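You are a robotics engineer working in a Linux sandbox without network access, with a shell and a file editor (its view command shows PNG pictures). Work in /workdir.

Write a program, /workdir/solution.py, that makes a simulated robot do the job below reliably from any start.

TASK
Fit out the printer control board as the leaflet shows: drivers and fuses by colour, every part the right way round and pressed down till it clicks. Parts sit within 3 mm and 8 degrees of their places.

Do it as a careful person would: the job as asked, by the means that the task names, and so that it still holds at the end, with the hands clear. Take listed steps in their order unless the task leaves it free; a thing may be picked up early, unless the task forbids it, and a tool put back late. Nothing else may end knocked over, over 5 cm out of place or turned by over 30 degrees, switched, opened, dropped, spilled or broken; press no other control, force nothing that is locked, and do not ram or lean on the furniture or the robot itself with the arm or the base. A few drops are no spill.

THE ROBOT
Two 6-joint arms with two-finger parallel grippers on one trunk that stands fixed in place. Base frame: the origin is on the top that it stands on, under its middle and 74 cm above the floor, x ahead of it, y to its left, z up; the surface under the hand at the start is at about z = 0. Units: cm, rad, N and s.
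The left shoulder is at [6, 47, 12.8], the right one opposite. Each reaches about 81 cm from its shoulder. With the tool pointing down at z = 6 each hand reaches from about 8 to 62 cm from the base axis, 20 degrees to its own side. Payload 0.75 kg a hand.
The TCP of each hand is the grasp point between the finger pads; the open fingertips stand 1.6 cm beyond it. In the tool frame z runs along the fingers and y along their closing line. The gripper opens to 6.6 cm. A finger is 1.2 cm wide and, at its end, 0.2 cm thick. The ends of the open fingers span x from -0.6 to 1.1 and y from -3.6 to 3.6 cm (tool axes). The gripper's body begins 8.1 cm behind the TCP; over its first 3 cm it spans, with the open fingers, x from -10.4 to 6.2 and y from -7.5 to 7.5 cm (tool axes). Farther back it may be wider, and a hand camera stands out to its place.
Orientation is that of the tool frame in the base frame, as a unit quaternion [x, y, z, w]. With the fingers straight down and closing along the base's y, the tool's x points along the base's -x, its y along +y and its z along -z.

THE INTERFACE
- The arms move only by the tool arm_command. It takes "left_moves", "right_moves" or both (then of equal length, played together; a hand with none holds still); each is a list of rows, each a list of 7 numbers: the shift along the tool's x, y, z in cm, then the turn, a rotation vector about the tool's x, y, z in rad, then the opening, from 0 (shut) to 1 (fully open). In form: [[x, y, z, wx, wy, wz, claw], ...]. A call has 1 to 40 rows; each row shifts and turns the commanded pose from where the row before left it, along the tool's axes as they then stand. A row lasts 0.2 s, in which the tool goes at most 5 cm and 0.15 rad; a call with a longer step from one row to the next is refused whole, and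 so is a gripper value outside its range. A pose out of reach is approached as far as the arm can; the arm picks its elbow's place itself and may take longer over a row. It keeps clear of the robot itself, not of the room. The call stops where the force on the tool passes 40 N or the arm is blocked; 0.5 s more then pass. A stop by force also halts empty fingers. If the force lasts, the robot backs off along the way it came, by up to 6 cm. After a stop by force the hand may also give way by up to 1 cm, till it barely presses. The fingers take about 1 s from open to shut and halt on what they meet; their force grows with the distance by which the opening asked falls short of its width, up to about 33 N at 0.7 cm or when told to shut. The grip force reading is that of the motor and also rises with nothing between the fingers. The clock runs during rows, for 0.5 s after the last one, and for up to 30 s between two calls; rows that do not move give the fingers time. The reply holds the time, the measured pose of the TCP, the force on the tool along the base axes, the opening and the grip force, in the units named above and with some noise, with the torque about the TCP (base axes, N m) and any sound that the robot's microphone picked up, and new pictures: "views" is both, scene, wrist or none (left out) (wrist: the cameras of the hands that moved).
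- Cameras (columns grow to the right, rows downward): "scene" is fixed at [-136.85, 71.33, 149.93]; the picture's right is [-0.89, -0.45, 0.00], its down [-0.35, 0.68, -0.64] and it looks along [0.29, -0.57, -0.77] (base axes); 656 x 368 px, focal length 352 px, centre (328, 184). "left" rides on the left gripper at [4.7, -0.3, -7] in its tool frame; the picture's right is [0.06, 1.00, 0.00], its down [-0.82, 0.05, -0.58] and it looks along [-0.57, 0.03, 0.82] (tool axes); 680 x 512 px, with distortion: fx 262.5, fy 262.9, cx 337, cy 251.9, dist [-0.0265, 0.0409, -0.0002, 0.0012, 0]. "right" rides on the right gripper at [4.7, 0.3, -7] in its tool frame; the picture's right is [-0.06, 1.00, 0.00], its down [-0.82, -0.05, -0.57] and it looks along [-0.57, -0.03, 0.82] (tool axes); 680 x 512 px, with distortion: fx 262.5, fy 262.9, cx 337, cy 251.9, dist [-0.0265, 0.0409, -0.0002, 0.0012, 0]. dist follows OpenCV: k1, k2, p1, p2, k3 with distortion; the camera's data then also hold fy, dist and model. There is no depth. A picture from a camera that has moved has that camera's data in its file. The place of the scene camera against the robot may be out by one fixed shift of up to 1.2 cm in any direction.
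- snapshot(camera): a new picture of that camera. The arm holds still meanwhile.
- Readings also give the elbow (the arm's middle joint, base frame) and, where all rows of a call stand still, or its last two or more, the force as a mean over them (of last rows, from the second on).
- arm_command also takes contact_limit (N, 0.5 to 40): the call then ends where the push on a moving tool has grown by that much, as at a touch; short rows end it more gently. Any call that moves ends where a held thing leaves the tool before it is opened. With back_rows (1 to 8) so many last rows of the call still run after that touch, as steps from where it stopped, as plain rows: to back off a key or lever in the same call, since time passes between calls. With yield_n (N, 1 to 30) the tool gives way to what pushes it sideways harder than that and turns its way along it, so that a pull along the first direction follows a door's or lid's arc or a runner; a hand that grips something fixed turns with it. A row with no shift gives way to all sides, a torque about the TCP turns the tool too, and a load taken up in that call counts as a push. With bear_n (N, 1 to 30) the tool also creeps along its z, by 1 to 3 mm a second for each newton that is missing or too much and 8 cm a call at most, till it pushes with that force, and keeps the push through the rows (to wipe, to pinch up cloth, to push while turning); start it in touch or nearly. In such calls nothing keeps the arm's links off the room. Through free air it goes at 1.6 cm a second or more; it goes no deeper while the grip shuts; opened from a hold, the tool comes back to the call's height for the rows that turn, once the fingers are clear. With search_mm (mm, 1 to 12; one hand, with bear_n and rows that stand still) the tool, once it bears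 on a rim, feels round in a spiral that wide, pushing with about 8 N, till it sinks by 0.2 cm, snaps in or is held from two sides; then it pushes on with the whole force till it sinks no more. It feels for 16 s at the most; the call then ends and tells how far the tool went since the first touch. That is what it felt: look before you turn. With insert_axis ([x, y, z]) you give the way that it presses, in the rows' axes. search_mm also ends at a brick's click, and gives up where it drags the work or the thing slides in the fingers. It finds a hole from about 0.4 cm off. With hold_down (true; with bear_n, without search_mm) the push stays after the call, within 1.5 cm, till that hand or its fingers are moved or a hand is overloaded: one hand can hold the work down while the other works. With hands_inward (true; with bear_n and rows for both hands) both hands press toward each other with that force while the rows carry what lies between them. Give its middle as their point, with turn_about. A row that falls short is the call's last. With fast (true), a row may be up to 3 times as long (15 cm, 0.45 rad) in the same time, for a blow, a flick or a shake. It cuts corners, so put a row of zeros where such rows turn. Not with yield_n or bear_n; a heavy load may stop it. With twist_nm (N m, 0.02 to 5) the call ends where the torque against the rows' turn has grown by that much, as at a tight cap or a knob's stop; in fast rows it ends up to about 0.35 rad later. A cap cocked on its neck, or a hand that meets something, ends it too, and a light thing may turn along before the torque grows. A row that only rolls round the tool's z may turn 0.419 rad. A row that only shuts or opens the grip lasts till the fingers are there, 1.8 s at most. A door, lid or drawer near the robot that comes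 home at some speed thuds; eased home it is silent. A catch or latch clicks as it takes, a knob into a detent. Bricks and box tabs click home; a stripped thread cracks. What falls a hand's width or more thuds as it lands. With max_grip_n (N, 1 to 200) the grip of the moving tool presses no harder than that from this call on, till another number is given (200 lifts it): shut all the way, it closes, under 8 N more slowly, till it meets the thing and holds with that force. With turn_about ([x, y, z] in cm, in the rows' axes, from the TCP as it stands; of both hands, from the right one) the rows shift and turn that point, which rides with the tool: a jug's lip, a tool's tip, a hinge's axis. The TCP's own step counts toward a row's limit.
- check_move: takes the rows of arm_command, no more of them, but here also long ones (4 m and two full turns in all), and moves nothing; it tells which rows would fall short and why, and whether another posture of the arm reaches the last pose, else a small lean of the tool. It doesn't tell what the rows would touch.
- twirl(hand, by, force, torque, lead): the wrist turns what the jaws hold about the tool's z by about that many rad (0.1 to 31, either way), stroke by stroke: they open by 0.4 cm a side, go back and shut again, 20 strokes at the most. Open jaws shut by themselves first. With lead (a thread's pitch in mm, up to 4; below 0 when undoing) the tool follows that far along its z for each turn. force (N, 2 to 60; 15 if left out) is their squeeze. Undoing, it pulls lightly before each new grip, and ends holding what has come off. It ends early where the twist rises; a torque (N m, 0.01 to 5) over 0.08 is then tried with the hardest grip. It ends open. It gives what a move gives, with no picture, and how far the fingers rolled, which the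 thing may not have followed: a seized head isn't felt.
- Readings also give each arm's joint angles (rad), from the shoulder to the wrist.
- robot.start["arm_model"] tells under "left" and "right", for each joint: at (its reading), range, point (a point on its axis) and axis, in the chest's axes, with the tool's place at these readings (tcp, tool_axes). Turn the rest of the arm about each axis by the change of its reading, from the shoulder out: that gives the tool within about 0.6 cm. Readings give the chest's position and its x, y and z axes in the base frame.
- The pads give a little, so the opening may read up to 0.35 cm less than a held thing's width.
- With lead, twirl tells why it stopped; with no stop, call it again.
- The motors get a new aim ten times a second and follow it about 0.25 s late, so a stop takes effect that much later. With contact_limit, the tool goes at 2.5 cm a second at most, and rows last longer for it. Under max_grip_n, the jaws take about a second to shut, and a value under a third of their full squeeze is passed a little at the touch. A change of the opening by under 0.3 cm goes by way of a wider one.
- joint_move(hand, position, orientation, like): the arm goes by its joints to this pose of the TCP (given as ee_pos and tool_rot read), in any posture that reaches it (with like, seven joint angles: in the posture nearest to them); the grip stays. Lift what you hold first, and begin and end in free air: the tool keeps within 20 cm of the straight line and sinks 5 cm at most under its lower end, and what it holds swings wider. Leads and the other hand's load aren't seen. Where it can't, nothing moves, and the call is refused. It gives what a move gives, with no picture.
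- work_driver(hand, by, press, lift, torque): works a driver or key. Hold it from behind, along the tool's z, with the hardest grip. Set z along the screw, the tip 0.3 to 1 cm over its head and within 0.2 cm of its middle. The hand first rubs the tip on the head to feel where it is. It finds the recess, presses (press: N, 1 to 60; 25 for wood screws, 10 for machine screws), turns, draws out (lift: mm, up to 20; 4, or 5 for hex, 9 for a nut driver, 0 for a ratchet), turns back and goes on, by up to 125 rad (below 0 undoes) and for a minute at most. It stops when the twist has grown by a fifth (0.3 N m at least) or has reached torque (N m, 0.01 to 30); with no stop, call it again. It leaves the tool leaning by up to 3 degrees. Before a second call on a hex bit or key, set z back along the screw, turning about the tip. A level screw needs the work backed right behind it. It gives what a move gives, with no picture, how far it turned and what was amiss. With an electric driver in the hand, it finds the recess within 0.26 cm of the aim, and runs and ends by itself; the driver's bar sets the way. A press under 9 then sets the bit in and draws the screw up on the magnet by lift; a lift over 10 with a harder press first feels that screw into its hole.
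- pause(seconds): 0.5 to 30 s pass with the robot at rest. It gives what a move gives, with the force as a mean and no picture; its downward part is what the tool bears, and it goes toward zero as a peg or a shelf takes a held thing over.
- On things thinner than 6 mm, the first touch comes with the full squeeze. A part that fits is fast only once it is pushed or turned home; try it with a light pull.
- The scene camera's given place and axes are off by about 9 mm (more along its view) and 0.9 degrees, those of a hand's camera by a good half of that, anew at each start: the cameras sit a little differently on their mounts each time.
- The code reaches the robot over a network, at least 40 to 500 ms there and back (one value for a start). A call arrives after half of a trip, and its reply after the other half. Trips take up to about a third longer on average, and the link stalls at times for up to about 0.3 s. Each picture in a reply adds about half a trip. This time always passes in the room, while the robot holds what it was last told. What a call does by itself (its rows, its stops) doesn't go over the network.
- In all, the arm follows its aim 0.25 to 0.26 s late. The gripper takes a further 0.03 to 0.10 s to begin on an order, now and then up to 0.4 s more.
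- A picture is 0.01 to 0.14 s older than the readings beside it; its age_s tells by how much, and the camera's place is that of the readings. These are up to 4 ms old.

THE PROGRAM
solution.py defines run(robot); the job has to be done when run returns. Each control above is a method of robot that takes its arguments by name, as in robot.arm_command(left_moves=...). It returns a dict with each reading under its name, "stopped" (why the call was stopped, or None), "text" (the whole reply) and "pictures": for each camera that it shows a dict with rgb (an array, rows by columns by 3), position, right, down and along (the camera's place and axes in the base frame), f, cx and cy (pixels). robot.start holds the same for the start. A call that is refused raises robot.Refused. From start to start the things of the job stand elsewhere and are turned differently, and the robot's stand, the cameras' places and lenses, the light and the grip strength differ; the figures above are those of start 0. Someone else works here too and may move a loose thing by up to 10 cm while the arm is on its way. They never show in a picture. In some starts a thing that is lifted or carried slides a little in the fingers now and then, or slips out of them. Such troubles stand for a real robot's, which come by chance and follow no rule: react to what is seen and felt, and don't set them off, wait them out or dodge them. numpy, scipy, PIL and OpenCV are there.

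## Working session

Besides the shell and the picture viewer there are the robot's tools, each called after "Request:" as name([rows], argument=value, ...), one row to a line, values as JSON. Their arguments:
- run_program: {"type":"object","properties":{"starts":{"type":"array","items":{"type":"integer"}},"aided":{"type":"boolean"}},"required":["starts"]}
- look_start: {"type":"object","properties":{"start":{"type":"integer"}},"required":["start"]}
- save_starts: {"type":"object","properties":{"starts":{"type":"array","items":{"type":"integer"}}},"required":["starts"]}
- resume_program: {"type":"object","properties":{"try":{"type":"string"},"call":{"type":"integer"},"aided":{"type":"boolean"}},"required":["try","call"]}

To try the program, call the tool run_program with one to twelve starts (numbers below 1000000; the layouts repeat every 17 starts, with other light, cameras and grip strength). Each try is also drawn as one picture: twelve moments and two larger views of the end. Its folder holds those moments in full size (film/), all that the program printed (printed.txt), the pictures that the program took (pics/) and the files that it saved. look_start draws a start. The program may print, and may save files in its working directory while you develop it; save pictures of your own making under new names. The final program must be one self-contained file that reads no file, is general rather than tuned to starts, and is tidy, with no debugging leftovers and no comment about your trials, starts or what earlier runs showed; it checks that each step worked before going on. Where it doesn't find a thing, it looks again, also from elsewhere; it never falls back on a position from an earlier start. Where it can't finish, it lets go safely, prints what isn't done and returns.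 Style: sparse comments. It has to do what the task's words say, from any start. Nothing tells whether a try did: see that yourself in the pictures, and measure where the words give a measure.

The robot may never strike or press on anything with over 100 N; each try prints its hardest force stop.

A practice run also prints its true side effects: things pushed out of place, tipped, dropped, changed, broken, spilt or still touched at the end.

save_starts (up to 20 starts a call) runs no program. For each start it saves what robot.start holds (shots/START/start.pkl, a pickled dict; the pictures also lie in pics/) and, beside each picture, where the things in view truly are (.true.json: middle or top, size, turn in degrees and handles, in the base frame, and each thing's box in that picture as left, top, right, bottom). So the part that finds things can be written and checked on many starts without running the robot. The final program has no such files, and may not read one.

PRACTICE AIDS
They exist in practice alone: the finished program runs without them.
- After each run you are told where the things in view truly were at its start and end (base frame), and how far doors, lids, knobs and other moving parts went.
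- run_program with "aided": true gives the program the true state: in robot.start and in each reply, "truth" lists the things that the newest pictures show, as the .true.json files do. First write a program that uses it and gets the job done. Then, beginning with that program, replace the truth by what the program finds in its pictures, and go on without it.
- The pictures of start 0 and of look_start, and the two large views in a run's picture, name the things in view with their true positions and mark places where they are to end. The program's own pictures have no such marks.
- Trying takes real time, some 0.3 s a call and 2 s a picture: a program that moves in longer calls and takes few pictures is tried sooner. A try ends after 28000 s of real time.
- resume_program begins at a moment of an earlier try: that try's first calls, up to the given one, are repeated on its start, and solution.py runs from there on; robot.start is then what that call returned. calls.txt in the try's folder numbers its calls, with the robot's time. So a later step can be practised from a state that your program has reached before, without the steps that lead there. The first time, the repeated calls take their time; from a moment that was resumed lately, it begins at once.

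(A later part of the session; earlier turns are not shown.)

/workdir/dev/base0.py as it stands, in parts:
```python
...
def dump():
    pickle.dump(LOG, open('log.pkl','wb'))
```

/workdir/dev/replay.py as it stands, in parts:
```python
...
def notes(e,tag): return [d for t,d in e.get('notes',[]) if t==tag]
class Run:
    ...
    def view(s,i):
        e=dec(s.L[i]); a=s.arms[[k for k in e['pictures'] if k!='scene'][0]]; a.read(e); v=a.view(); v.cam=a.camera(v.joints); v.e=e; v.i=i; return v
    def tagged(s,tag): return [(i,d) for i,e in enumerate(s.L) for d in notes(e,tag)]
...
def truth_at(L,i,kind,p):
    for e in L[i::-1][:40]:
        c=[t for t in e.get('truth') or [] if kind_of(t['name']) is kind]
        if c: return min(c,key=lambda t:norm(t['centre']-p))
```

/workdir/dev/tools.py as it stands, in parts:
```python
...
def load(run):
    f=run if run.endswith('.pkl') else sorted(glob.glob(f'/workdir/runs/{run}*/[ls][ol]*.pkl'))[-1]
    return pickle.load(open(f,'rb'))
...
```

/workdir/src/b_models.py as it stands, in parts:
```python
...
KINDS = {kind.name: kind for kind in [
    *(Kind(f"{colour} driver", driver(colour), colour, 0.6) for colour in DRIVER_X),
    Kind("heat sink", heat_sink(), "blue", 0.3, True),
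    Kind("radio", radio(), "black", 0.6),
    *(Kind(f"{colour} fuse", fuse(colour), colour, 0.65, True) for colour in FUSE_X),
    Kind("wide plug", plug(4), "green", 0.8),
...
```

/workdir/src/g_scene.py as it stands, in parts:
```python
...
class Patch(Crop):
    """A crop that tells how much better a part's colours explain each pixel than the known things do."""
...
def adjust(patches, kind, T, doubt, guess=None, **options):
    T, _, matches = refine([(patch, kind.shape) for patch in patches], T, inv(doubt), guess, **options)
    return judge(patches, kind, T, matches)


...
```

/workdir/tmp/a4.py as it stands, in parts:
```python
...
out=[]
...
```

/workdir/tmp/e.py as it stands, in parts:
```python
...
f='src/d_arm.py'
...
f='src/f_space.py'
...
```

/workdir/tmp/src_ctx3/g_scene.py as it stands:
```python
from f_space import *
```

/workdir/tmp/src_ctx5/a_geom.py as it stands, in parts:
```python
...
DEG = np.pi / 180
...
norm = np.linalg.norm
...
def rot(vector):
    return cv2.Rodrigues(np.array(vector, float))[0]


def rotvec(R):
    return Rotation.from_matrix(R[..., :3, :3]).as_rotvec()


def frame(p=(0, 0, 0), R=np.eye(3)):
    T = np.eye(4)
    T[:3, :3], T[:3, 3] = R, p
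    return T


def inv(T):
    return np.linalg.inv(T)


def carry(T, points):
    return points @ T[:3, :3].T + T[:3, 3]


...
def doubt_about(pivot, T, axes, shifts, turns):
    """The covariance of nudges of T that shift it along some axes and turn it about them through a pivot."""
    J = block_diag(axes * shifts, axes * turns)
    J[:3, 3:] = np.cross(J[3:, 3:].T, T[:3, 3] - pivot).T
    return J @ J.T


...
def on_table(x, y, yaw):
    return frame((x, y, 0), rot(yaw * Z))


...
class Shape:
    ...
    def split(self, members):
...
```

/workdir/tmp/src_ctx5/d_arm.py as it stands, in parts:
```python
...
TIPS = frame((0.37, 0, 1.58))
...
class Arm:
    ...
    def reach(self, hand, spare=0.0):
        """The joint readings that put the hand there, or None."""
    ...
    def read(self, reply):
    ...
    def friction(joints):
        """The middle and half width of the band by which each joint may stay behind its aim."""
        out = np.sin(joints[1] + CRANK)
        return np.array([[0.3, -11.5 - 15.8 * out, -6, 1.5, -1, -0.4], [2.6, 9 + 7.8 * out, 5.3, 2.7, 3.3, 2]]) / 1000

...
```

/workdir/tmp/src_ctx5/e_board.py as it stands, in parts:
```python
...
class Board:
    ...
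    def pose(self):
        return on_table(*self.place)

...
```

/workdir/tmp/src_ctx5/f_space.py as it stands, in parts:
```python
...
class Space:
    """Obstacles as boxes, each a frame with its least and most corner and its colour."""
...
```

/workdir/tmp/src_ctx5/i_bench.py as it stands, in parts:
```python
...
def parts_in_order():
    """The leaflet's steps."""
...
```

```bash
cd /workdir; grep -n "^def \|^class \|^    def " src/a_geom.py; ls runs | tail -8; ls runs/021_start21; head -120 runs/021_start21/out.txt | cut -c1-200
```

```text
27:def rot(vector):
31:def rotvec(R):
35:def frame(p=(0, 0, 0), R=np.eye(3)):
41:def inv(T):
45:def carry(T, points):
49:def nudge(T, step):
54:def gap(A, B):
59:def raised(T, height):
63:def doubt_about(pivot, T, axes, shifts, turns):
70:def heading(T):
74:def on_table(x, y, yaw):
80:def ring(x, y, w, d, z):
84:def band(lower, upper, paint):
88:def block(x, y, w, d, z0, z1, paint):
93:def rounded(x, y, w, d, z0, z1, paint, edge):
106:def top_mark(x, y, w, d, z, paint):
110:def front_mark(x, z, w, h, y, paint):
114:def socket(x, y, w, d, z0, z1, paint, wall=0.17):
121:class Shape:
124:    def __init__(self, solids):
146:    def moved(self, T):
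149:    def placed(self, T):
152:    def split(self, members):
161:    def back_to_front(self, eye, node):
168:    def draw(self, view, T, window, fine):
017_start2
018_start5
019_start2
020_start5
021_start21
021_start23
021_start26
021_start34
calls.txt
film
film.png
jpg
log.pkl
out.txt
pics
printed.txt
slim.pkl
solution.py
23 board [28.9 -3.7 -90.2] 6
23 stock purple driver [25.6 25.7 0.6] 1.8; red driver [41.3 -0.2 0.4] 6.3; yellow driver [36.1 25.7 0.2] 3.6; pink driver [31.5 13.3 1.1] 6.2; heat sink [16.9 -8.3 0.8] 9.1; heat sink [11.6 -21.7 0.8
26 exam purple driver fit 1.38 d [8.4 -12.7 1.6] 11 lead 4.75 at [26.4 24.4 0.8] t0 err [5.5 -4.0 2.0] T0 y-0
26 plan purple driver left 2.92 tip [0.0 0.0 7.1] dir [0.0 0.0 -1.0] w 1.54 2.64
27 pre purple driver fit 1.64 d [-0.4 0.5 -0.2] 0 err [5.0 -3.5 1.8] T0 y-0
29 grip purple driver miss 0.04 width -0.09 off [0.5 -0.2 -0.6]
30 held purple driver fit 1.36 d [-0.0 0.2 -0.3] 1 err [4.1 -3.8 2.2] T0 y0
31 held purple driver fit 0.37 d [-0.0 0.1 0.6] 2 err [2.7 -2.6 0.1] T1 y2
31 hover purple driver board [0.8 0.3 -1.2]
32 poise purple driver miss [1.9 -0.2 1.2 0.0]
33 poise purple driver miss [0.2 -0.2 2.5 0.1]
34 down purple driver miss [-0.2 -0.3 -1.6 -0.0]
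35 pressed purple driver miss [-0.1 -0.3 -1.6 -0.1] click True
37 check purple driver fit 0.26 d [-0.8 0.1 2.3] 3 err [0.9 -2.5 2.6] T0 y0
39 exam purple driver fit 0.34 d [0.9 0.3 -2.2] 2 lead 2.51 at [32.3 3.8 2.0] t0 err [1.8 -2.2 0.4] T0 y0
40 exam purple driver fit 0.16 d [1.3 0.2 -1.9] 3 lead 1.99 at [32.3 3.8 2.1] t0 err [2.2 -2.3 0.6] T0 y-0
41 exam purple driver fit -0.07 d [1.5 0.2 -1.9] 3 lead 2.74 at [32.3 3.8 2.1] t0 err [2.4 -2.3 0.7] T0 y-0
48 exam purple driver fit 0.00 d [0.4 0.4 -2.1] 1 lead 2.16 at [32.3 3.7 2.0] t0 err [2.0 -2.6 -0.1] T0 y-0
49 exam purple driver fit -0.14 d [0.3 0.7 -2.1] 1 lead 2.83 at [32.3 3.8 2.0] t0 err [1.9 -2.3 -0.1] T0 y-0
71 TROUBLE purple driver not found
75 exam purple driver fit -0.25 d [-0.7 -2.2 9.5] 91 lead 0.42 at [32.4 3.8 2.1] t0 err [3.3 -2.2 0.8] T0 y-0
96 TROUBLE purple driver not found
100 exam purple driver fit -0.25 d [-0.5 -2.2 9.5] 91 lead 2.26 at [32.4 3.8 2.1] t0 err [3.5 -2.2 0.8] T0 y0
121 TROUBLE purple driver not found
125 exam purple driver fit -0.25 d [-0.5 -2.2 9.5] 91 lead 2.31 at [32.4 3.8 2.1] t0 err [3.5 -2.2 0.8] T0 y0
146 TROUBLE purple driver not found
150 exam purple driver fit -0.16 d [-0.6 -2.1 9.5] 91 lead 2.66 at [32.4 3.8 2.1] t0 err [3.4 -2.1 0.8] T0 y-0
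171 TROUBLE purple driver not found
175 exam purple driver fit -0.29 d [-0.6 -2.1 9.5] 91 lead 2.35 at [32.4 3.8 2.1] t0 err [3.4 -2.1 0.8] T0 y-0
196 TROUBLE purple driver not found
200 exam purple driver fit -0.24 d [-0.4 -2.2 9.4] 91 lead 2.34 at [32.5 3.8 2.1] t0 err [3.6 -2.2 0.7] T0 y-0
221 TROUBLE purple driver not found
225 exam purple driver fit -0.30 d [-0.5 -2.1 9.5] 91 lead 2.16 at [32.4 3.8 2.1] t0 err [3.5 -2.1 0.8] T0 y0
246 TROUBLE purple driver not found
249 exam red driver fit 1.77 d [-0.7 -0.7 0.3] 1 lead 4.92 at [41.3 -0.2 0.5] t0 err [1.9 -3.3 -1.2] T0 y0
249 plan red driver left 3.44 tip [0.0 0.0 7.1] dir [0.0 0.0 -1.0] w 1.54 2.64
251 pre red driver fit 0.92 d [0.2 1.3 -0.1] 0 err [2.1 -2.0 -1.3] T0 y-0
255 TROUBLE red driver the fingers met something
258 exam red driver fit 2.04 d [0.3 -0.3 0.5] 1 lead 4.69 at [41.3 -0.1 0.5] t0 err [2.4 -2.3 -0.8] T0 y0
258 plan red driver left 3.64 tip [0.0 -0.0 7.7] dir [0.0 -0.1 -1.0] w 1.54 2.64
259 pre red driver fit 1.69 d [-0.5 0.1 -0.3] 0 err [1.9 -2.3 -1.2] T0 y0
263 TROUBLE red driver the fingers met something
266 exam red driver fit 1.85 d [0.4 -0.3 0.1] 0 lead 4.17 at [41.3 -0.2 0.5] t0 err [2.3 -2.6 -1.1] T0 y0
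266 plan red driver left 4.10 tip [-0.1 0.0 7.4] dir [-0.1 0.0 -1.0] w 2.03 3.13
267 pre red driver fit 1.60 d [-0.0 0.1 -0.3] 1 err [2.2 -2.5 -1.3] T0 y-0
271 TROUBLE red driver the fingers met something
274 exam red driver fit 1.89 d [-0.1 0.4 0.3] 1 lead 4.69 at [41.3 -0.1 0.5] t0 err [2.1 -2.2 -1.0] T0 y0
274 plan red driver left 4.17 tip [-0.1 0.0 7.4] dir [-0.1 0.0 -1.0] w 2.03 3.13
275 pre red driver fit 1.76 d [0.3 -0.1 -0.2] 0 err [2.4 -2.3 -1.2] T0 y-0
280 grip red driver miss 0.22 width -0.07 off [-1.7 2.7 -4.8]
281 held red driver fit 1.64 d [0.1 1.4 0.2] 0 err [2.8 -3.1 -0.2] T0 y0
282 held red driver fit 1.21 d [0.1 0.0 0.2] 1 err [2.7 -2.0 -1.2] T1 y-0
282 hover red driver board [0.3 0.5 -1.2]
283 poise red driver miss [1.7 -0.7 2.2 0.2]
284 poise red driver miss [-1.0 0.3 3.8 0.0]
285 poise red driver miss [-0.1 -0.3 3.9 -0.1]
286 down red driver miss [-0.1 -0.2 -4.6 0.0]
289 held red driver fit 1.13 d [-0.0 0.2 -0.2] 0 err [2.1 -2.0 -1.0] T1 y-0
289 hover red driver board [0.6 0.5 -1.2]
290 poise red driver miss [0.5 -3.7 4.0 0.0]
291 poise red driver miss [-0.7 -2.9 4.1 -0.1]
292 poise red driver miss [-1.1 -2.8 4.1 -0.1]
293 down red driver miss [-1.3 -2.5 -4.2 -0.1]
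296 held red driver fit 1.38 d [-0.0 0.1 -0.1] 0 err [2.3 -1.8 -0.7] T1 y-1
296 hover red driver board [0.7 0.7 -0.9]
297 poise red driver miss [0.4 -2.0 4.2 0.0]
298 poise red driver miss [0.1 -2.0 4.6 -0.0]
299 poise red driver miss [-0.1 -1.8 4.7 -0.0]
300 down red driver miss [-0.2 -1.6 -3.6 0.1]
303 held red driver fit 1.36 d [0.0 -0.2 0.2] 0 err [1.9 -2.0 -0.2] T1 y-1
303 hover red driver board [0.4 0.4 -1.1]
304 poise red driver miss [1.9 -2.1 4.8 -0.1]
305 poise red driver miss [-0.7 -1.4 5.1 0.2]
306 poise red driver miss [-1.1 -1.5 5.1 0.2]
307 down red driver miss [-1.3 -1.4 -3.6 0.1]
310 held red driver fit 1.26 d [0.0 0.1 -0.1] 0 err [2.3 -1.9 -0.4] T1 y-1
310 hover red driver board [0.6 0.4 -1.2]
311 poise red driver miss [0.9 -3.3 3.3 -0.1]
312 poise red driver miss [1.1 -3.5 5.2 0.3]
313 poise red driver miss [0.8 -3.3 5.2 0.5]
314 down red driver miss [0.9 -3.3 -3.3 0.4]
317 held red driver fit 1.37 d [-0.0 0.0 -0.0] 0 err [2.9 -2.0 -0.6] T1 y-1
317 hover red driver board [0.5 0.6 -0.9]
318 poise red driver miss [1.4 -3.1 5.5 0.0]
319 poise red driver miss [0.5 -2.9 5.6 -0.1]
320 poise red driver miss [0.5 -3.0 5.6 -0.2]
321 down red driver miss [0.4 -3.0 -2.9 -0.2]
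322 press 8 1.94 [-3.7 7.5 6.8] False
323 press 16 1.94 [-3.3 7.8 14.7] False
324 press 23 1.96 [4.6 -7.3 26.7] False
325 press 29 1.96 [8.3 -12.7 32.5] False
326 pressed red driver miss [0.5 -3.2 -3.0 -0.0] click False
328 TROUBLE red driver it did not go in
335 exam red driver fit 2.21 d [-0.5 0.2 0.4] 2 lead 4.46 at [18.0 -0.2 0.5] t1 err [2.1 -0.9 -1.4] T0 y-0
335 plan red driver left 2.96 tip [0.0 0.0 7.1] dir [0.0 0.0 -1.0] w 1.54 2.64
336 pre red driver fit 2.10 d [-0.1 0.3 -0.5] 0 err [2.0 -0.6 -1.9] T0 y-1
341 grip red driver miss 0.11 width -0.10 off [-1.5 -1.3 0.9]
342 held red driver fit 1.19 d [-0.4 0.5 -0.5] 2 err [2.1 -0.8 -1.7] T0 y0
343 held red driver fit 0.53 d [-0.4 -0.0 0.7] 0 err [1.8 -1.7 -0.5] T2 y1
343 hover red driver board [0.8 0.7 -1.0]
344 poise red driver miss [0.2 -1.2 2.0 0.2]
345 poise red driver miss [-0.2 -0.6 2.6 0.2]
346 poise red driver miss [0.4 0.1 4.0 -0.1]
347 down red driver miss [-0.1 0.1 -1.6 -0.2]
348 press 8 2.25 [-0.5 2.0 5.8] True
349 pressed red driver miss [0.4 -0.1 -0.6 -0.3] click True
351 check red driver fit 0.43 d [-2.0 0.2 3.2] 4 err [-0.4 -2.4 3.5] T0 y0
353 exam red driver fit -0.04 d [2.1 0.8 -2.7] 3 lead 2.19 at [32.3 0.5 2.1] t0 err [1.6 -1.6 0.8] T0 y0
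354 exam red driver fit -0.39 d [2.3 0.7 -2.9] 3 lead 2.67 at [32.3 0.5 2.1] t0 err [1.9 -1.7 0.7] T0 y-0
361 exam red driver fit 0.04 d [0.3 0.9 -1.8] 1 lead 3.38 at [32.3 0.4 2.0] t1 err [1.8 -2.7 0.1] T0 y-0
362 exam red driver fit 0.03 d [0.1 1.2 -1.8] 1 lead 3.38 at [32.3 0.5 2.0] t0 err [1.6 -2.4 0.1] T0 y-0
363 exam red driver fit 0.13 d [0.3 0.8 -1.5] 1 lead 2.67 at [32.3 0.4 2.0] t0 err [1.8 -2.8 0.4] T0 y-0
385 TROUBLE red driver not found
389 exam red driver fit -0.42 d [5.6 -2.5 9.0] 91 lead 5.89 at [32.3 0.5 2.0] t0 err [2.1 -2.0 0.3] T0 y0
391 exam red driver fit -0.70 d [-12.2 -15.2 2.4] 72 lead 1.07 at [30.8 -8.3 1.4] t72 err [-13.2 -89.7 -6.3] T0 y124
393 exam red driver fit 0.00 d [2.9 1.4 -3.8] 180 lead 0.00 at [25.0 -12.1 0.8] t90 err [-70.6 -128.1 -12.5] T0 y-89
394 exam red driver fit -1.73 d [-16.8 -19.2 23.0] 113 lead 0.33 at [23.1 -14.2 3.4] t111 err [-90.3 -148.7 14.3] T0 y18
416 TROUBLE red driver not found
420 exam red driver fit -0.42 d [3.7 -2.3 9.2] 91 lead 0.97 at [32.4 0.5 2.0] t0 err [2.7 -1.8 0.5] T0 y0
422 exam red driver fit -1.81 d [11.6 -26.1 10.7] 115 lead 0.15 at [26.4 -7.1 2.2] t110 err [-56.9 -78.1 2.0] T0 y147
```

```bash
cd /workdir; cat dev/calib.py | head -20; cat dev/ed.py; cat > tmp/drift.py <<'E'
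from replay import *
for name in ('021_start21','021_start26'):
    R=Run(name); L=R.L
    for side in ('left','right'):
        a=R.arms[side]; T=None; rows=0; out=[]
        for i,e in enumerate(L[:420]):
            if e['call']=='joint_move' and e['args']['hand']==side:
                T=frame(e['args']['position'],Rotation.from_quat(e['args']['orientation']).as_matrix()); rows=0
            elif e['call']=='arm_command' and side+'_moves' in e['args'] and T is not None:
                for r in e['args'][side+'_moves']: T=T@frame(r[:3],rot(np.array(r[3:6]))); rows+=1
                a.read(e); err=a.errors; a.errors=0*err; aim=a.reach(T@TIPS,-1); a.errors=err
                m,h=a.friction(a.joints); lag=aim-a.joints-m
                out.append((i,rows,np.sign(lag)*np.maximum(abs(lag)-h,0)*1000))
        print(name,side)
        for i,r,x in out[:30:2]+out[30::25]: print(i,r,np.round(x,0))
E
./py tmp/drift.py; grep -c pop runs/01[2-9]*/printed.txt runs/020*/printed.txt | head -20
```

```text
import sys; sys.path.insert(0,'/workdir/src')
from tools import *
from c_fit import *
cv2.setNumThreads(1)
def mkview(e,side=None,blur=1.0):
    side=side or e['side']
    return View(dict(e['pictures'][side],rgb=img(e,side)),blur)
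def resid(view,shape,T,window,clear=None):
    m=Match(view,shape,T,view.clear if clear is None else clear,window=window,foreign=getattr(view,'fg',None))
    x0,y0,x1,y1=window; r=np.zeros((y1-y0,x1-x0,3),np.float32); w=np.zeros(r.shape[:2],np.float32)
    if m.seen:
        r[m.pixels]=m.residual; w[m.pixels]=m.weight/m.noise
    return m,r,w
def pred(m,paints,behind): return m.cover[...,1:]@paints+m.cover[...,:1]*behind
def fit_geom(build,p,obs,iters=4,h=0.025,sig=0.3,pose_sig=None):
    """obs: list of [view,T(,clear)]; with pose_sig the poses are marginalised and updated"""
    p=np.array(p,float); p0=p.copy(); n=len(p)
    for it in range(iters):
        sh=build(p); var=[(build(p+h*d),build(p-h*d)) for d in np.eye(n)]
        H=np.eye(n)/sig**2; g=(p0-p)/sig**2; back=[]
import re
def sub(f,a,b,n=1):
    s=open(f).read(); assert a in s,(f,a); open(f,'w').write(s.replace(a,b) if n==0 else s.replace(a,b,n))
021_start21 left
3 9 [ 0.  0. -4. -0.  0. -3.]
5 25 [ 2.  0. -0. -2. -1.  3.]
7 43 [-0. -0.  1. -0. -1.  0.]
9 62 [ 0.  0. -2.  1. -7. -0.]
11 103 [ 2. -0.  0. -0. -1. -0.]
25 132 [ 3.  0.  6.  6. -6. -5.]
27 187 [ 0.  4.  0. -0. -0.  0.]
29 195 [ 0. -0. -0. -0.  0.  5.]
31 218 [ 1.  4.  0. -2. -0.  2.]
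33 232 [ 0.  1. -0. -2. -0.  2.]
35 242 [ 0.  0. -0. -0.  0.  0.]
37 250 [-0. -0. -3.  0.  0. -1.]
39 274 [ -0.   7. -16.   0.   9.   0.]
41 323 [ -0.   8. -15.  -0.   8.  -1.]
43 356 [ 0. -0.  1.  1. -3.  0.]
51 380 [ -0.   2.  -8.   0.  -0. -12.]
102 698 [  3.   4. -12.  -0.   4.   0.]
153 1016 [  0.   6. -16.  -1.   6.  -2.]
204 1336 [-0. -0.  0. -0.  0. -3.]
257 1636 [ -1.  -0. -18.   0.  11.   0.]
282 1859 [  0.  18. -22.  -5.  16.  -0.]
307 2017 [  2.  14. -14.   0.  -3.   8.]
332 2154 [-3. -0. -6. -3.  0. -4.]
357 2370 [-2.  0.  0. -2. -0. -5.]
021_start21 right
13 9 [-2.  2. -9.  0.  0. -5.]
15 25 [ 0.  0. -5. -2.  3.  0.]
17 43 [ 0. -0.  0. -0. -0.  0.]
19 58 [-10.  -0.   0.   0.   7.  -9.]
21 81 [-0.  5. -5.  3. -5.  0.]
23 122 [ 0. -0.  0.  2. -0. -3.]
45 154 [ 3.  1. -6.  0. -1.  3.]
47 179 [-0.  0. -0. -0. -1. -3.]
49 237 [ 0. -0.  1. -1. -0.  2.]
61 267 [-2.  1. -9. -0. -0. -2.]
63 283 [ 0.  2. -7. -0.  1.  0.]
65 301 [-0. -1.  2.  0.  0.  0.]
67 316 [ -8.  -0.   2.   0.   3. -11.]
69 339 [ 1.  0. -0.  4. -7. -1.]
71 380 [ 0. -0.  2. -0. -0. -0.]
73 405 [-4. -1.  1. -0.  1. -0.]
122 680 [-1. -0. -4.  0.  0. -3.]
171 968 [ -0.  -2.   6.   2.  -2. -11.]
220 1236 [-3.  0. -0. -0.  0. -5.]
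364 1600 [-0. -2. 10. -5. -3.  0.]
409 1931 [  0.   0.  13.  -4. -14.   1.]
021_start26 left
3 9 [-0.  0. -0.  0. -0. -2.]
5 25 [ 0.  2. -6. -0.  2.  3.]
7 43 [-0. -0.  1. -1.  0.  1.]
9 62 [ 0.  2. -4.  1. -1. -2.]
11 103 [ 1. -0.  0. -0. -0.  1.]
25 142 [ 0.  0. -0.  0. -1. -1.]
27 181 [ 2.  2. -6. -2.  0.  3.]
29 223 [-1. -0.  0.  0.  0. -4.]
37 253 [-0.  3. -6. -0.  6. -1.]
39 296 [ 1.  4.  0. -3.  0.  7.]
41 300 [ 0.  0. -0. -0.  0.  0.]
43 341 [ 0.  5. -0. -0.  0.  0.]
45 355 [ 0.  0. -0. -0. -0.  2.]
47 370 [ 0.  4. -0.  0.  0.  3.]
49 376 [-0. -0.  0.  0.  0. -0.]
51 384 [ 0. -0. -9. -0.  4.  0.]
101 749 [ 0. -0.  0. -3.  0. 10.]
162 1068 [  0.   7. -13.  -0.   0.   3.]
204 1401 [ 1. -0.  0. -2. -1. 10.]
267 1743 [ 5. -0.  1. -7. -0.  4.]
311 2084 [  1.   0.  -0.   0. -10.   4.]
349 2322 [ 0.  1. -0. -0.  0.  6.]
374 2524 [ 3. -0.  4. -0. -8.  0.]
021_start26 right
13 9 [-1.  2. -3.  0. -1. -1.]
15 25 [ 1.  0. -0. -2. -0.  2.]
17 43 [ 1. -0.  1. -0. -0.  3.]
19 58 [-1. -1.  3.  0.  0.  0.]
21 81 [ 0.  0. -0.  4. -4.  0.]
23 122 [ 0. -0.  0.  0.  0. -1.]
30 155 [-0.  2. -2.  1. -0. -2.]
32 216 [ 0.  2.  3. -2. -0.  4.]
34 251 [ 0.  0.  2. -5. -0.  0.]
60 276 [-1.  0. -1.  6.  0. -9.]
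62 304 [-1.  0.  0.  1. -0.  0.]
64 352 [-0.  2. -7. -0.  2.  1.]
76 386 [-5.  0. -3.  0. -0. -9.]
78 402 [ 0.  0. -2. -0.  0. -1.]
80 420 [ 0. -5.  5.  0. -1.  0.]
82 435 [-1. -1.  0. -0.  3.  0.]
123 764 [-2.  0. -0.  3.  1. -0.]
179 1116 [-0.  1. -2.  0.  0. -1.]
219 1417 [-1.  0. -0.  3.  0. -2.]
260 1782 [-0.  0. 19.  1. -8. -0.]
317 2092 [ 0.  0.  0.  0. -0.  1.]
400 2387 [-7. -6.  1.  5.  7. -5.]
runs/012_start0/printed.txt:0
runs/012_start12/printed.txt:0
runs/012_start2/printed.txt:0
runs/012_start4/printed.txt:0
runs/013_start1/printed.txt:0
runs/013_start12/printed.txt:0
runs/013_start2/printed.txt:0
runs/013_start5/printed.txt:0
runs/014_start5/printed.txt:0
runs/015_start5/printed.txt:0
runs/016_start12/printed.txt:0
runs/017_start0/printed.txt:0
runs/017_start1/printed.txt:0
runs/017_start2/printed.txt:0
runs/018_start5/printed.txt:0
runs/019_start2/printed.txt:0
runs/020_start5/printed.txt:0
```

```bash
cd /workdir; for s in 21 23 26 34; do echo == $s; grep -E " (grip|held) " runs/021_start$s/out.txt | awk '{print}' | python3 -c "
import sys,re
prev=None
for l in sys.stdin:
    if ' grip ' in l: prev=None; continue
    m=re.search(r'err \[(.*?)\] T(\d+)',l)
    d=re.search(r' d \[(.*?)\] (\d+)',l); f=float(re.search(r'fit (\S+)',l)[1])
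    if not m: print('NOTRUTH',l.strip()[:120]); continue
    e=list(map(float,m[1].split())); dd=list(map(float,d[1].split()))
    if prev and max(abs(a-b) for a,b in zip(e,prev))>3 or max(map(abs,dd))>1.5 or f<-0.3: print(l.strip()[:130], prev)
    prev=e
"; done; cat dev/t_exam.py
```

```text
== 21
493 held yellow driver fit -0.11 d [0.4 0.1 0.7] 5 err [2.4 -1.5 -0.7] T2 y-0 [5.6, -3.6, 1.2]
773 held pink driver fit 0.36 d [-0.7 -0.1 0.5] 2 err [0.6 -1.6 -2.0] T1 y0 [4.0, -3.4, 0.2]
1015 held sink purple driver fit 0.70 d [-0.6 1.9 0.0] 5 err [2.0 -2.5 0.3] T3 y180 None
1051 held sink yellow driver fit 1.66 d [-1.0 -1.9 2.4] 6 err [1.3 -1.4 -0.1] T1 y-1 None
1080 held sink yellow driver fit 1.38 d [-3.5 -0.5 1.6] 2 err [2.3 -3.0 0.0] T82 y0 None
1114 held sink pink driver fit 0.46 d [-0.4 0.5 2.3] 2 err [0.9 -5.7 3.0] T12 y-0 None
1115 held sink pink driver fit 0.50 d [0.7 2.1 -0.8] 1 err [1.9 -4.8 2.7] T2 y-1 [0.9, -5.7, 3.0]
1209 held sink pink driver fit 0.91 d [-3.1 -0.1 1.0] 12 err [1.3 -2.3 -0.3] T2 y-0 None
1231 held sink pink driver fit 0.65 d [-0.2 0.9 2.1] 2 err [1.1 -2.5 0.6] T11 y-1 None
1232 held sink pink driver fit 0.10 d [1.7 0.4 1.1] 1 err [3.3 -2.1 2.6] T2 y0 [1.1, -2.5, 0.6]
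1252 held sink pink driver fit 0.46 d [-3.1 -0.2 0.9] 3 err [3.3 -2.4 0.4] T13 y-1 None
1253 held sink pink driver fit 1.01 d [1.7 -0.0 0.0] 12 err [1.4 -3.2 0.5] T3 y-0 [3.3, -2.4, 0.4]
1296 held sink pink driver fit 0.16 d [0.1 -0.8 2.5] 6 err [1.9 -5.3 1.7] T2 y179 [1.7, -5.1, -0.7]
1316 held radio fit 0.36 d [-0.0 1.6 2.1] 1 err [0.9 -2.5 -1.1] T2 y0 None
1398 held brown fuse fit 1.13 d [-0.0 2.6 0.6] 2 err [2.5 -3.8 -0.7] T89 y-158 None
1541 held red fuse fit 0.47 d [0.5 1.9 0.4] 2 err [2.2 -2.6 -5.8] T73 y4 None
1542 held red fuse fit 1.12 d [-0.4 -1.0 0.1] 2 err [2.2 -0.3 -1.3] T3 y0 [2.2, -2.6, -5.8]
1584 held blue fuse fit -1.48 d [-0.6 -0.3 -0.2] 7 err [3.9 0.2 -3.0] T91 y-29 None
1586 held blue fuse fit -0.13 d [0.7 1.0 -0.2] 6 err [2.4 -0.1 4.3] T5 y-1 [3.9, 0.2, -3.0]
1606 held blue fuse fit -0.44 d [-0.6 -0.2 0.1] 0 err [0.5 -2.5 -1.6] T1 y-0 [2.0, -1.9, -0.0]
1612 held blue fuse fit -0.33 d [-0.2 -0.0 -0.0] 0 err [1.2 -3.0 -1.7] T1 y-0 [0.5, -2.5, -1.6]
1670 held wide plug fit -0.20 d [1.2 -0.1 -3.7] 1 err [4.8 -5.0 -5.7] T1 y-1 None
1671 held wide plug fit -0.21 d [0.1 0.5 -1.0] 0 err [-2.2 -2.0 -7.9] T2 y-1 [4.8, -5.0, -5.7]
1969 held narrow plug fit 1.40 d [0.0 2.1 1.8] 2 err [-0.8 -1.5 -0.6] T1 y0 None
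1970 held narrow plug fit -0.13 d [-1.0 -0.1 1.7] 3 err [2.0 -2.6 -1.0] T1 y-1 [-0.8, -1.5, -0.6]
1977 held narrow plug fit 0.19 d [-0.6 0.1 1.8] 2 err [0.9 -3.0 1.4] T2 y-1 [2.0, -2.6, -1.0]
2025 held narrow plug fit 1.56 d [-1.9 -0.2 -0.1] 2 err [1.9 -1.9 -1.4] T1 y0 None
2026 held narrow plug fit 0.12 d [-0.7 0.1 1.6] 1 err [1.9 -2.7 -0.4] T3 y-1 [1.9, -1.9, -1.4]
2080 held narrow plug fit 1.47 d [-1.7 -0.0 2.2] 1 err [1.7 -2.2 0.9] T3 y0 None
2136 held narrow plug fit 1.46 d [-1.8 -0.0 2.4] 1 err [1.8 -2.6 0.5] T1 y-1 None
2192 held narrow plug fit 1.42 d [-2.3 -0.0 2.4] 0 err [2.1 -2.1 0.1] T2 y-1 None
2247 held narrow plug fit 0.37 d [-1.0 -0.0 2.0] 1 err [1.6 -2.1 0.6] T3 y-0 [1.9, -2.2, -2.0]
2304 held relay fit 2.35 d [2.3 -2.3 -1.9] 5 err [2.4 -2.8 -3.0] T3 y-1 None
2399 held relay fit 1.16 d [-3.0 0.6 1.2] 1 err [2.8 -2.9 -6.7] T179 y-0 [-6.5, -6.2, -3.9]
2481 held relay fit 1.12 d [3.8 0.4 -1.5] 14 err [10.2 -2.2 -6.2] T89 y179 [6.0, -3.4, -4.6]
== 23
301 held red driver fit -0.45 d [0.1 0.1 0.3] 2 err [1.3 3.2 0.8] T2 y0 [1.8, 2.2, 0.6]
329 held yellow driver fit 1.39 d [0.0 2.5 0.2] 2 err [0.6 2.0 1.0] T0 y-0 None
783 held pink driver fit 0.94 d [-5.1 -0.1 -1.4] 1 err [1.4 2.5 -0.9] T0 y1 None
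892 held sink purple driver fit 0.70 d [-2.4 0.2 -3.1] 20 err [4.8 4.9 -2.2] T0 y-0 None
893 held sink purple driver fit -0.49 d [0.9 -0.2 -0.4] 5 err [-3.9 1.6 -0.9] T20 y-0 [4.8, 4.9, -2.2]
939 held sink red driver fit 0.95 d [-2.1 0.5 -0.4] 5 err [1.4 2.5 0.6] T90 y180 None
963 held sink yellow driver fit 1.65 d [-5.7 0.9 1.3] 8 err [1.8 2.5 -0.3] T0 y-180 None
989 held sink yellow driver fit 1.42 d [-3.1 -0.2 0.9] 2 err [1.5 3.4 0.6] T83 y0 None
1017 held sink yellow driver fit 0.78 d [-1.6 -0.0 0.2] 9 err [0.3 3.0 1.2] T1 y-180 None
1138 held brown fuse fit 1.25 d [-1.0 1.8 1.1] 2 err [2.1 0.2 0.7] T90 y-25 None
1535 held wide plug fit 2.16 d [-2.8 0.1 -1.9] 2 err [2.8 2.4 -1.3] T90 y82 None
1552 held wide plug fit -1.02 d [0.4 -0.1 -0.4] 3 err [0.3 0.2 -1.1] T1 y-1 [0.4, 0.8, 1.7]
1559 held wide plug fit -1.06 d [0.5 -0.1 -0.7] 1 err [1.0 0.3 -1.4] T3 y-1 [0.3, 0.2, -1.1]
1570 held wide plug fit -1.02 d [0.1 -0.4 0.8] 1 err [1.0 0.8 -0.8] T11 y-1 [1.0, 0.3, -1.4]
1582 held wide plug fit -1.02 d [0.2 0.1 -0.0] 2 err [1.5 2.6 -1.3] T17 y-3 [1.0, 0.8, -0.8]
1592 held wide plug fit -1.03 d [-0.2 -0.3 0.1] 2 err [1.0 3.6 -2.7] T20 y-3 [1.5, 2.6, -1.3]
1604 held wide plug fit -1.09 d [-0.1 -0.5 0.4] 2 err [1.3 2.5 -2.2] T18 y-3 [1.0, 3.6, -2.7]
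1625 held wide plug fit 0.77 d [-1.3 -0.0 2.0] 0 err [0.8 2.0 1.2] T0 y-0 [1.9, 2.2, -2.4]
1631 held wide plug fit 0.94 d [-1.3 -0.0 1.9] 1 err [-1.0 2.0 3.6] T1 y0 [0.8, 2.0, 1.2]
1677 held wide plug fit 1.43 d [-4.0 -0.0 -2.0] 5 err [1.5 2.7 -1.4] T0 y-0 None
1844 held relay fit 2.13 d [-3.5 -1.7 0.5] 6 err [8.9 6.4 -0.4] T90 y-180 None
1846 held relay fit 1.96 d [0.3 0.1 0.6] 4 err [2.5 3.8 -7.1] T174 y-179 [8.9, 6.4, -0.4]
== 26
928 held sink red driver fit 1.35 d [3.0 -0.5 2.2] 8 err [0.0 4.0 -2.6] T0 y-179 None
948 held sink yellow driver fit 1.72 d [1.3 1.6 0.2] 2 err [0.4 -0.4 0.5] T0 y1 None
950 held sink yellow driver fit 0.66 d [-0.2 -0.0 0.5] 1 err [1.3 2.8 0.4] T3 y1 [0.4, -0.4, 0.5]
969 held sink pink driver fit 0.52 d [-0.1 -0.1 0.2] 2 err [2.2 3.1 -0.2] T7 y-179 [-1.1, -0.6, 0.9]
1035 held brown fuse fit -0.62 d [0.2 0.2 1.0] 1 err [-0.6 2.2 -0.9] T89 y-118 None
1285 held red fuse fit 1.45 d [1.9 1.2 1.3] 1 err [5.4 1.0 -1.5] T90 y-94 None
1298 held red fuse fit 1.15 d [-1.9 3.3 2.0] 5 err [1.4 -0.1 -5.0] T89 y25 None
1332 held red fuse fit -0.33 d [-0.4 -0.3 -0.5] 1 err [-0.1 1.1 0.3] T1 y1 [-0.1, 2.8, -0.8]
1339 held red fuse fit -0.49 d [-0.1 -0.0 0.6] 0 err [-0.1 0.9 0.9] T1 y2 [-0.1, 1.1, 0.3]
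1361 held blue fuse fit -0.65 d [0.5 -1.8 -0.9] 2 err [1.1 -4.9 -1.2] T90 y-1 None
1362 held blue fuse fit 0.21 d [1.5 -0.4 -2.2] 3 err [2.1 3.5 2.4] T3 y-1 [1.1, -4.9, -1.2]
1388 held blue fuse fit -0.32 d [-0.1 0.8 1.4] 0 err [3.2 5.7 5.5] T14 y1 [3.5, 5.2, 3.3]
1449 held blue fuse fit -0.32 d [0.1 0.2 0.6] 4 err [-0.1 1.9 -0.9] T89 y-168 None
1486 held wide plug fit 1.59 d [-1.7 1.3 -0.5] 7 err [5.3 1.2 -1.9] T0 y2 None
1487 held wide plug fit 0.73 d [-1.2 0.2 2.6] 3 err [-1.4 1.1 3.4] T8 y1 [5.3, 1.2, -1.9]
1543 held wide plug fit 2.40 d [1.3 0.1 2.5] 1 err [1.4 3.3 0.1] T0 y1 None
1590 held wide plug fit 2.12 d [1.5 0.1 3.6] 3 err [1.1 3.7 -0.1] T0 y1 None
1591 held wide plug fit 0.70 d [0.7 -0.2 1.5] 3 err [-0.0 1.8 3.3] T4 y2 [1.1, 3.7, -0.1]
1641 held wide plug fit 2.12 d [1.8 0.1 3.9] 2 err [1.6 3.0 -0.2] T0 y1 None
1694 held wide plug fit 2.29 d [1.3 0.2 2.3] 2 err [1.3 3.3 -0.6] T0 y1 None
1695 held wide plug fit 0.88 d [0.5 -0.1 1.2] 4 err [-0.3 1.7 2.8] T4 y1 [1.3, 3.3, -0.6]
1748 held wide plug fit 2.18 d [1.3 0.1 3.2] 3 err [1.5 3.8 0.2] T1 y1 None
1802 held wide plug fit 2.30 d [1.6 0.1 3.6] 4 err [1.5 3.6 0.0] T1 y1 None
1803 held wide plug fit 0.74 d [0.2 -0.1 0.6] 2 err [0.6 1.5 3.3] T4 y1 [1.5, 3.6, 0.0]
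1822 held narrow plug fit 0.16 d [-0.6 0.0 1.6] 3 err [-0.3 1.8 1.2] T5 y2 [1.9, 0.2, -1.1]
1935 held narrow plug fit 0.47 d [-1.2 0.0 2.4] 0 err [0.2 0.9 1.1] T1 y1 [0.9, 0.7, -1.0]
1990 held narrow plug fit 0.60 d [-1.1 0.0 1.6] 2 err [-0.1 1.2 1.6] T1 y1 [0.5, 1.3, -0.2]
1997 held narrow plug fit 0.28 d [-0.6 -0.0 1.7] 2 err [-1.2 1.0 2.9] T3 y1 [-0.1, 1.2, 1.6]
2043 held narrow plug fit 1.17 d [0.7 -0.1 2.0] 1 err [-0.4 0.5 1.9] T1 y2 None
2239 held relay fit 2.27 d [1.7 0.4 -1.2] 2 err [4.9 2.5 -2.5] T1 y2 None
2240 held relay fit 1.46 d [-0.2 -1.1 1.9] 2 err [1.5 0.9 1.0] T2 y1 [4.9, 2.5, -2.5]
== 34
912 held brown fuse fit -0.70 d [0.0 -1.1 0.3] 5 err [3.7 0.4 -0.2] T1 y1 [3.5, -0.1, 0.5]
975 held red fuse fit 1.69 d [-1.2 -2.1 -1.1] 5 err [8.1 7.9 -2.0] T89 y-26 None
1504 held narrow plug fit 1.67 d [0.5 0.5 -1.8] 3 err [6.1 0.4 -2.7] T1 y1 None
1590 held narrow plug fit 1.38 d [-0.1 0.3 -2.1] 1 err [142.4 307.4 -0.2] T6 y103 None
1591 held narrow plug fit -1.49 d [0.2 -0.4 0.4] 0 err [2.1 -1.8 19.8] T7 y-2 [142.4, 307.4, -0.2]
1598 held narrow plug fit -0.86 d [-0.4 0.2 0.5] 2 err [4.2 3.0 20.4] T3 y0 [2.1, -1.8, 19.8]
1604 held narrow plug fit -0.74 d [-0.5 0.1 0.3] 3 err [3.4 -0.0 21.2] T4 y1 [4.2, 3.0, 20.4]
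from replay import *
import g_scene
from g_scene import *
import time
tl=lambda T:np.arccos(T[2,2].clip(-1,1))/DEG
def verdict(f,t):
    if t is None or norm(f.middle-t['centre'])>1: return 'far'
    if abs(tl(f.pose)-t['tilt'])>10: return 'tilt'
    per=360/len(f.kind.turns)
    if t['tilt']<30 and abs((heading(f.pose)/DEG-t['yaw']+per/2)%per-per/2)>10: return 'yaw'
    return 'ok'
if __name__=='__main__':
  out=[]
  for r in sys.argv[2].split(','):
    R=Run(r); seen=set()
    for i,d in R.tagged('exam'):
        kind=KINDS[d['kind']]; key=(d['kind'],*(d['point'][:2]/2).round(),len(d['views'])>2)
        if key in seen or (sys.argv[3:] and not any(w in d['kind'] for w in sys.argv[3:])): continue
        seen.add(key); t=truth_at(R.L,i,kind,d['point']); there=t is not None and norm((t['centre']-d['point'])[:2])<1.8
        if not there and d['fit']<0.1: continue
        f=recognise([R.view(k) for k in d['views']],kind,d['point'],Space(d['boxes']),True,d['hints'][1:],d['hints'][:1])
        out.append(dict(run=r,i=i,kind=kind.name,there=there,v=verdict(f,truth_at(R.L,i,kind,f.middle)),fit=f.fit,agree=f.agreement,lead=f.lead,rough=f.rough,pose=f.pose,n=len(d['views']),z=t and t['centre'][2],score=f.score))
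  pickle.dump(out,open('tmp/exam_%s.pkl'%sys.argv[1],'wb'))Traceback (most recent call last):
  File "<string>", line 7, in <module>
    d=re.search(r' d \[(.*?)\] (\d+)',l); f=float(re.search(r'fit (\S+)',l)[1])
                                                  ~~~~~~~~~~~~~~~~~~~~~~~~~^^^
TypeError: 'NoneType' object is not subscriptable
```

```bash
cd /workdir; cat dev/tools.py | head -24; cat > dev/t_held.py <<'E'
from replay import *
from i_bench import *
rng=np.random.default_rng(0)
SEATS={p.name:p.seat for p in parts_in_order()}
def cases(r):
    R=Run(r); b=[t for e in R.L for t in e.get('truth') or [] if 'board' in t['name']][0]
    B=on_table(*b['centre'][:2],b['yaw']*DEG); n={}
    for i,d in R.tagged('hover'):
        h=notes(R.L[i],'held')[0]; kind=KINDS[d['kind']]; mid=carry(d['pose'],kind.shape.middle); t=truth_at(R.L,i,kind,mid)
        if t is None or t['tilt']>2.5 or norm(t['centre']-mid)>1.5: continue
        n[d['name']]=n.get(d['name'],0)+1
        if n[d['name']]>2: continue
        off=d['goal'][:3,3]-(B@SEATS[d['name']])[:3,3]
        Rm=rot(t['yaw']*DEG*Z); T=frame(t['centre']+off-Rm@kind.shape.middle,Rm)
        v=R.view(i); yield r,i,kind,T,v,v.arm.hand(v.joints),Space(h['boxes'])
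def track(patches,kind,T,pivot,axes,shifts,turns):
    doubt=doubt_about(pivot,T,axes,shifts,turns)
    return adjust(patches,kind,adjust(patches,kind,T,doubt,soften=1.5).pose,doubt,T)
if __name__=='__main__':
    out=[]
    for r in sys.argv[2].split(','):
        for r,i,kind,T,v,hand,space in cases(r):
            H=hand[:3,:3]
            for mode in ('small','slip','tip'):
                s=rng.normal(size=3)*(0.06,0.02,0.05); w=0
                if mode=='slip': a=rng.uniform(-1.7,1.7); s=s-rng.uniform(.25,.6)*np.array([np.sin(a),0,np.cos(a)])
                if mode=='tip': w=rng.choice([-1,1])*rng.uniform(8,18)*DEG
                P=hand@frame(s,rot(w*Y))@inv(hand)@T; p=[Patch(v,kind,carry(P,kind.shape.middle),40,space)]
                tight=track(p,kind,P,hand[:3,3],H,(0.06,0.03,0.05),0.003)
                wide=[track(p,kind,hand@frame(o)@inv(hand)@P,hand[:3,3],H,(0.2,0.03,0.2),(0.003,t,0.003)) for o in ((0,0,0),(.3,0,0),(-.3,0,0),(.2,0,.5)) for t in (0.003,0.15)]
                e=lambda f:np.r_[(f.pose-T)[:3,3]*10,rotvec(inv(hand)@f.pose@inv(T)@hand)[1]/DEG,f.score,f.fit,f.agreement,f.rough]
                out.append(dict(r=r,i=i,kind=kind.name,mode=mode,prior=(P-T)[:3,3]*10,tight=e(tight),wide=np.array(list(map(e,wide)))))
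    pickle.dump(out,open('tmp/held_%s.pkl'%sys.argv[1],'wb'))
E
(time ./py dev/t_held.py a 021_start21,021_start23) & ./py dev/t_held.py b 021_start26,021_start34; wait
cat > dev/s_held.py <<'E'
import pickle,numpy as np
np.set_printoptions(precision=1,suppress=True,linewidth=200)
O=[x for k in 'ab' for x in pickle.load(open('tmp/held_%s.pkl'%k,'rb'))]
h=lambda e:np.hypot(e[0],e[1])
for mode in ('small','slip','tip'):
    print(mode)
    for k in sorted({o['kind'].split()[-1] for o in O}):
        S=[o for o in O if o['mode']==mode and o['kind'].endswith(k)]
        t=np.array([o['tight'] for o in S]); w0=np.array([max(o['wide'][::2],key=lambda e:e[4]) for o in S]); w1=np.array([max(o['wide'][1::2],key=lambda e:e[4]) for o in S])
        q=lambda x:np.percentile(x,(50,90,100)); q2=lambda x:np.round(np.percentile(x,(0,50,100)),2).tolist()
        print(' %-7s'%k,len(S),'tight',q(h(t.T)),'wide',q(h(w0.T)),'gain',q2(w0[:,5]-t[:,5]),'free',q(h(w1.T)),q(abs(w1[:,3])),'gain',q2(w1[:,5]-w0[:,5]))
E
./py dev/s_held.py
```

```text
import sys,pickle,glob,cv2,numpy as np
sys.path.insert(0,'/workdir/dev')
from mont import mont
def load(run):
    f=run if run.endswith('.pkl') else sorted(glob.glob(f'/workdir/runs/{run}*/[ls][ol]*.pkl'))[-1]
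    return pickle.load(open(f,'rb'))
def img(e,side=None):
    p=e['pictures'][side or e['side']]['rgb']
    if isinstance(p,str): return cv2.imread(p)[...,::-1].copy()
    return p if p.ndim==3 else cv2.imdecode(p,1)[...,::-1].copy()
from scipy.spatial.transform import Rotation as Rot
np.set_printoptions(precision=3, suppress=True, linewidth=170)
def camof(e,side=None):
    p=e['pictures'][side or e['side']]
    K=np.array([[p['f'],0,p['cx']],[0,p['fy'],p['cy']],[0,0,1.]])
    T=np.eye(4); T[:3,:3]=Rot.from_matrix(np.array([p['right'],p['down'],p['along']]).T).as_matrix(); T[:3,3]=p['position']
    return K,np.array(p['dist'],float),T
def proj(P,K,D,T):
    X=(P-T[:3,3])@T[:3,:3]; z=np.maximum(X[...,2],1e-3); x,y=X[...,0]/z,X[...,1]/z
    r=x*x+y*y; g=1+D[0]*r+D[1]*r*r+D[4]*r**3
    return np.stack([K[0,0]*(x*g+2*D[2]*x*y+D[3]*(r+2*x*x))+K[0,2],K[1,1]*(y*g+D[2]*(r+2*y*y)+2*D[3]*x*y)+K[1,2]],-1)
def vec2T(v):
    T=np.eye(4); T[:3,:3]=Rot.from_rotvec(v[3:]).as_matrix(); T[:3,3]=v[:3]; return T
def T2vec(T): return np.r_[T[:3,3],Rot.from_matrix(T[:3,:3]).as_rotvec()]Traceback (most recent call last):
  File "/workdir/dev/t_held.py", line 22, in <module>
    for r,i,kind,T,v,hand,space in cases(r):
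                                   ~~~~~^^^
  File "/workdir/dev/t_held.py", line 6, in cases
    R=Run(r); b=[t for e in R.L for t in e.get('truth') or [] if 'board' in t['name']][0]
                ~~~~~~~~~~~~~~~~~~~~~~~~~~~~~~~~~~~~~~~~~~~~~~~~~~~~~~~~~~~~~~~~~~~~~~^^^
IndexError: list index out of range
Traceback (most recent call last):
  File "/workdir/dev/t_held.py", line 22, in <module>
    for r,i,kind,T,v,hand,space in cases(r):
                                   ~~~~~^^^
  File "/workdir/dev/t_held.py", line 6, in cases
    R=Run(r); b=[t for e in R.L for t in e.get('truth') or [] if 'board' in t['name']][0]
                ~~~~~~~~~~~~~~~~~~~~~~~~~~~~~~~~~~~~~~~~~~~~~~~~~~~~~~~~~~~~~~~~~~~~~~^^^
IndexError: list index out of range

real	0m1.809s
user	0m1.314s
sys	0m0.174s
Traceback (most recent call last):
  File "/workdir/dev/s_held.py", line 3, in <module>
    O=[x for k in 'ab' for x in pickle.load(open('tmp/held_%s.pkl'%k,'rb'))]
                                            ~~~~^^^^^^^^^^^^^^^^^^^^^^^^^^
FileNotFoundError: [Errno 2] No such file or directory: 'tmp/held_a.pkl'
```

```bash
cd /workdir; cat > tmp/q.py <<'E'
from replay import *
L=load('021_start21')
print({t['name'] for e in L for t in e.get('truth') or []})
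lay=load('/workdir/data/layouts.pkl'); print(type(lay[4])); 
x=lay[4]; print([ (t['name'],np.round(t['centre'],2),t['yaw']) for t in (x if isinstance(x,list) else x.values())][:40])
print([t for e in L[-300:] for t in e.get('truth') or []][-1])
E
./py tmp/q.py | cut -c1-2500; tail -c 1500 runs/021_start21/printed.txt
```

```text
{'idler gear', 'spur gear', 'heat sink', 'driver holder', 'retaining cap', 'short shaft', 'memory stick', 'memory card', 'small gear', 'blue fuse', 'fuse holder', 'drive yoke', 'brown fuse', 'radio module', 'plate rest', 'spacer', 'purple motor driver', 'output shaft', 'wide terminal plug', 'pink motor driver', 'long shaft', 'new tyre', 'relay', 'narrow terminal plug', 'bearing bridge', 'shaft holder', 'leaflet', 'red fuse', 'yellow motor driver', 'red motor driver', 'large gear'}
<class 'list'>
[('purple motor driver', array([25.9, 24.8,  0.6]), -91.0), ('red motor driver', array([41.1,  0.1,  0.6]), 87.0), ('yellow motor driver', array([36.2, 25.2,  0.6]), 41.0), ('pink motor driver', array([31.3, 13.6,  1.2]), -90.0), ('wide terminal plug', array([ 41.5, -11.2,   1.2]), 60.0), ('narrow terminal plug', array([ 36.1, -35. ,   1.2]), 5.0), ('relay', array([18.1,  5.3,  1.5]), -45.0), ('radio module', array([ 27.6, -17.1,   0.8]), -87.0), ('memory card', array([26.1, 18.6,  2.2]), -90.0), ('memory stick', array([26.1, 13.2,  2.9]), -90.0), ('heat sink', array([43.1, 22. ,  0.8]), -41.0), ('heat sink', array([44.3, 13.1,  0.8]), 82.0), ('fuse holder', array([ 31.7, -23.3,   0.7]), -90.0), ('leaflet', array([ 57.2, -14.1,  13.3]), -99.0), ('driver holder', array([31.7, 16. ,  0.9]), -90.0), ('drive yoke', array([24.7, 29.8,  1.2]), -90.0), ('idler gear', array([31.4, 32.5,  0.8]), -90.0), ('retaining cap', array([38.2, 30.5,  0.8]), -90.0), ('spur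 gear', array([38.7, 37.5,  0.6]), -90.0), ('small gear', array([30.7, 39.5,  0.8]), -90.0), ('large gear', array([24.2, 38. ,  0.8]), -90.0), ('heat sink', array([16.7, -8.1,  0.8]), 68.0), ('brown fuse', array([ 17.3, -23.6,   0.3]), 115.0), ('red fuse', array([ 12.2, -17.2,   0.3]), -51.0), ('blue fuse', array([  9.4, -11.8,   0.3]), 28.0), ('heat sink', array([ 11.5, -21.7,   0.8]), -31.0), ('new tyre', array([ 26.4, -65.5,   2.2]), -90.0), ('bearing bridge', array([36. , 55.3,  1.6]), -90.0), ('leaflet', array([60.5, 56. , 13.3]), -90.0), ('shaft holder', array([43.2, 63.5,  0.9]), -90.0)]
{'name': 'heat sink', 'centre': [32.1, -2.6, 3.1], 'size': [1.9, 1.4, 1.6], 'yaw': 90.0, 'tilt': 0, 'foot_top_z': [2.3, 3.9]}
blue fuse it has moved
1662 TROUBLE blue fuse it has moved
1712 TROUBLE wide plug not found
1746 TROUBLE wide plug not found
1780 TROUBLE wide plug not found
1815 TROUBLE wide plug not found
1850 TROUBLE wide plug not found
1886 TROUBLE wide plug not found
1921 TROUBLE wide plug not found
1955 TROUBLE wide plug not found
2011 TROUBLE narrow plug it did not go in
2066 TROUBLE narrow plug it did not go in
2122 TROUBLE narrow plug it did not go in
2178 TROUBLE narrow plug it did not go in
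2232 TROUBLE narrow plug it did not go in
2294 TROUBLE relay the fingers met something
2333 TROUBLE relay the fingers met something
2341 TROUBLE relay the fingers met something
2349 TROUBLE relay the fingers met something
2358 TROUBLE relay the fingers met something
2466 TROUBLE relay it did not go in
2549 TROUBLE card not found
2580 TROUBLE card not found
2611 TROUBLE card not found
2640 TROUBLE card not found
2670 TROUBLE card not found
2699 TROUBLE card not found
2728 TROUBLE card not found
2759 TROUBLE card not found
2788 TROUBLE card not found
Not fitted: the purple driver (not found)
Not fitted: the red driver (not found)
Not fitted: the yellow driver (not found)
Not fitted: the pink driver (not found)
Not fitted: the heat sink of the pink driver (not reached)
Not fitted: the brown fuse (no grasp)
Not fitted: the blue fuse (it has moved)
Not fitted: the wide plug (not found)
Not fitted: the relay (it did not go in)
Not fitted: the card (not found)
calls 2791 pics 1637 real 13670 cpu 2812
```

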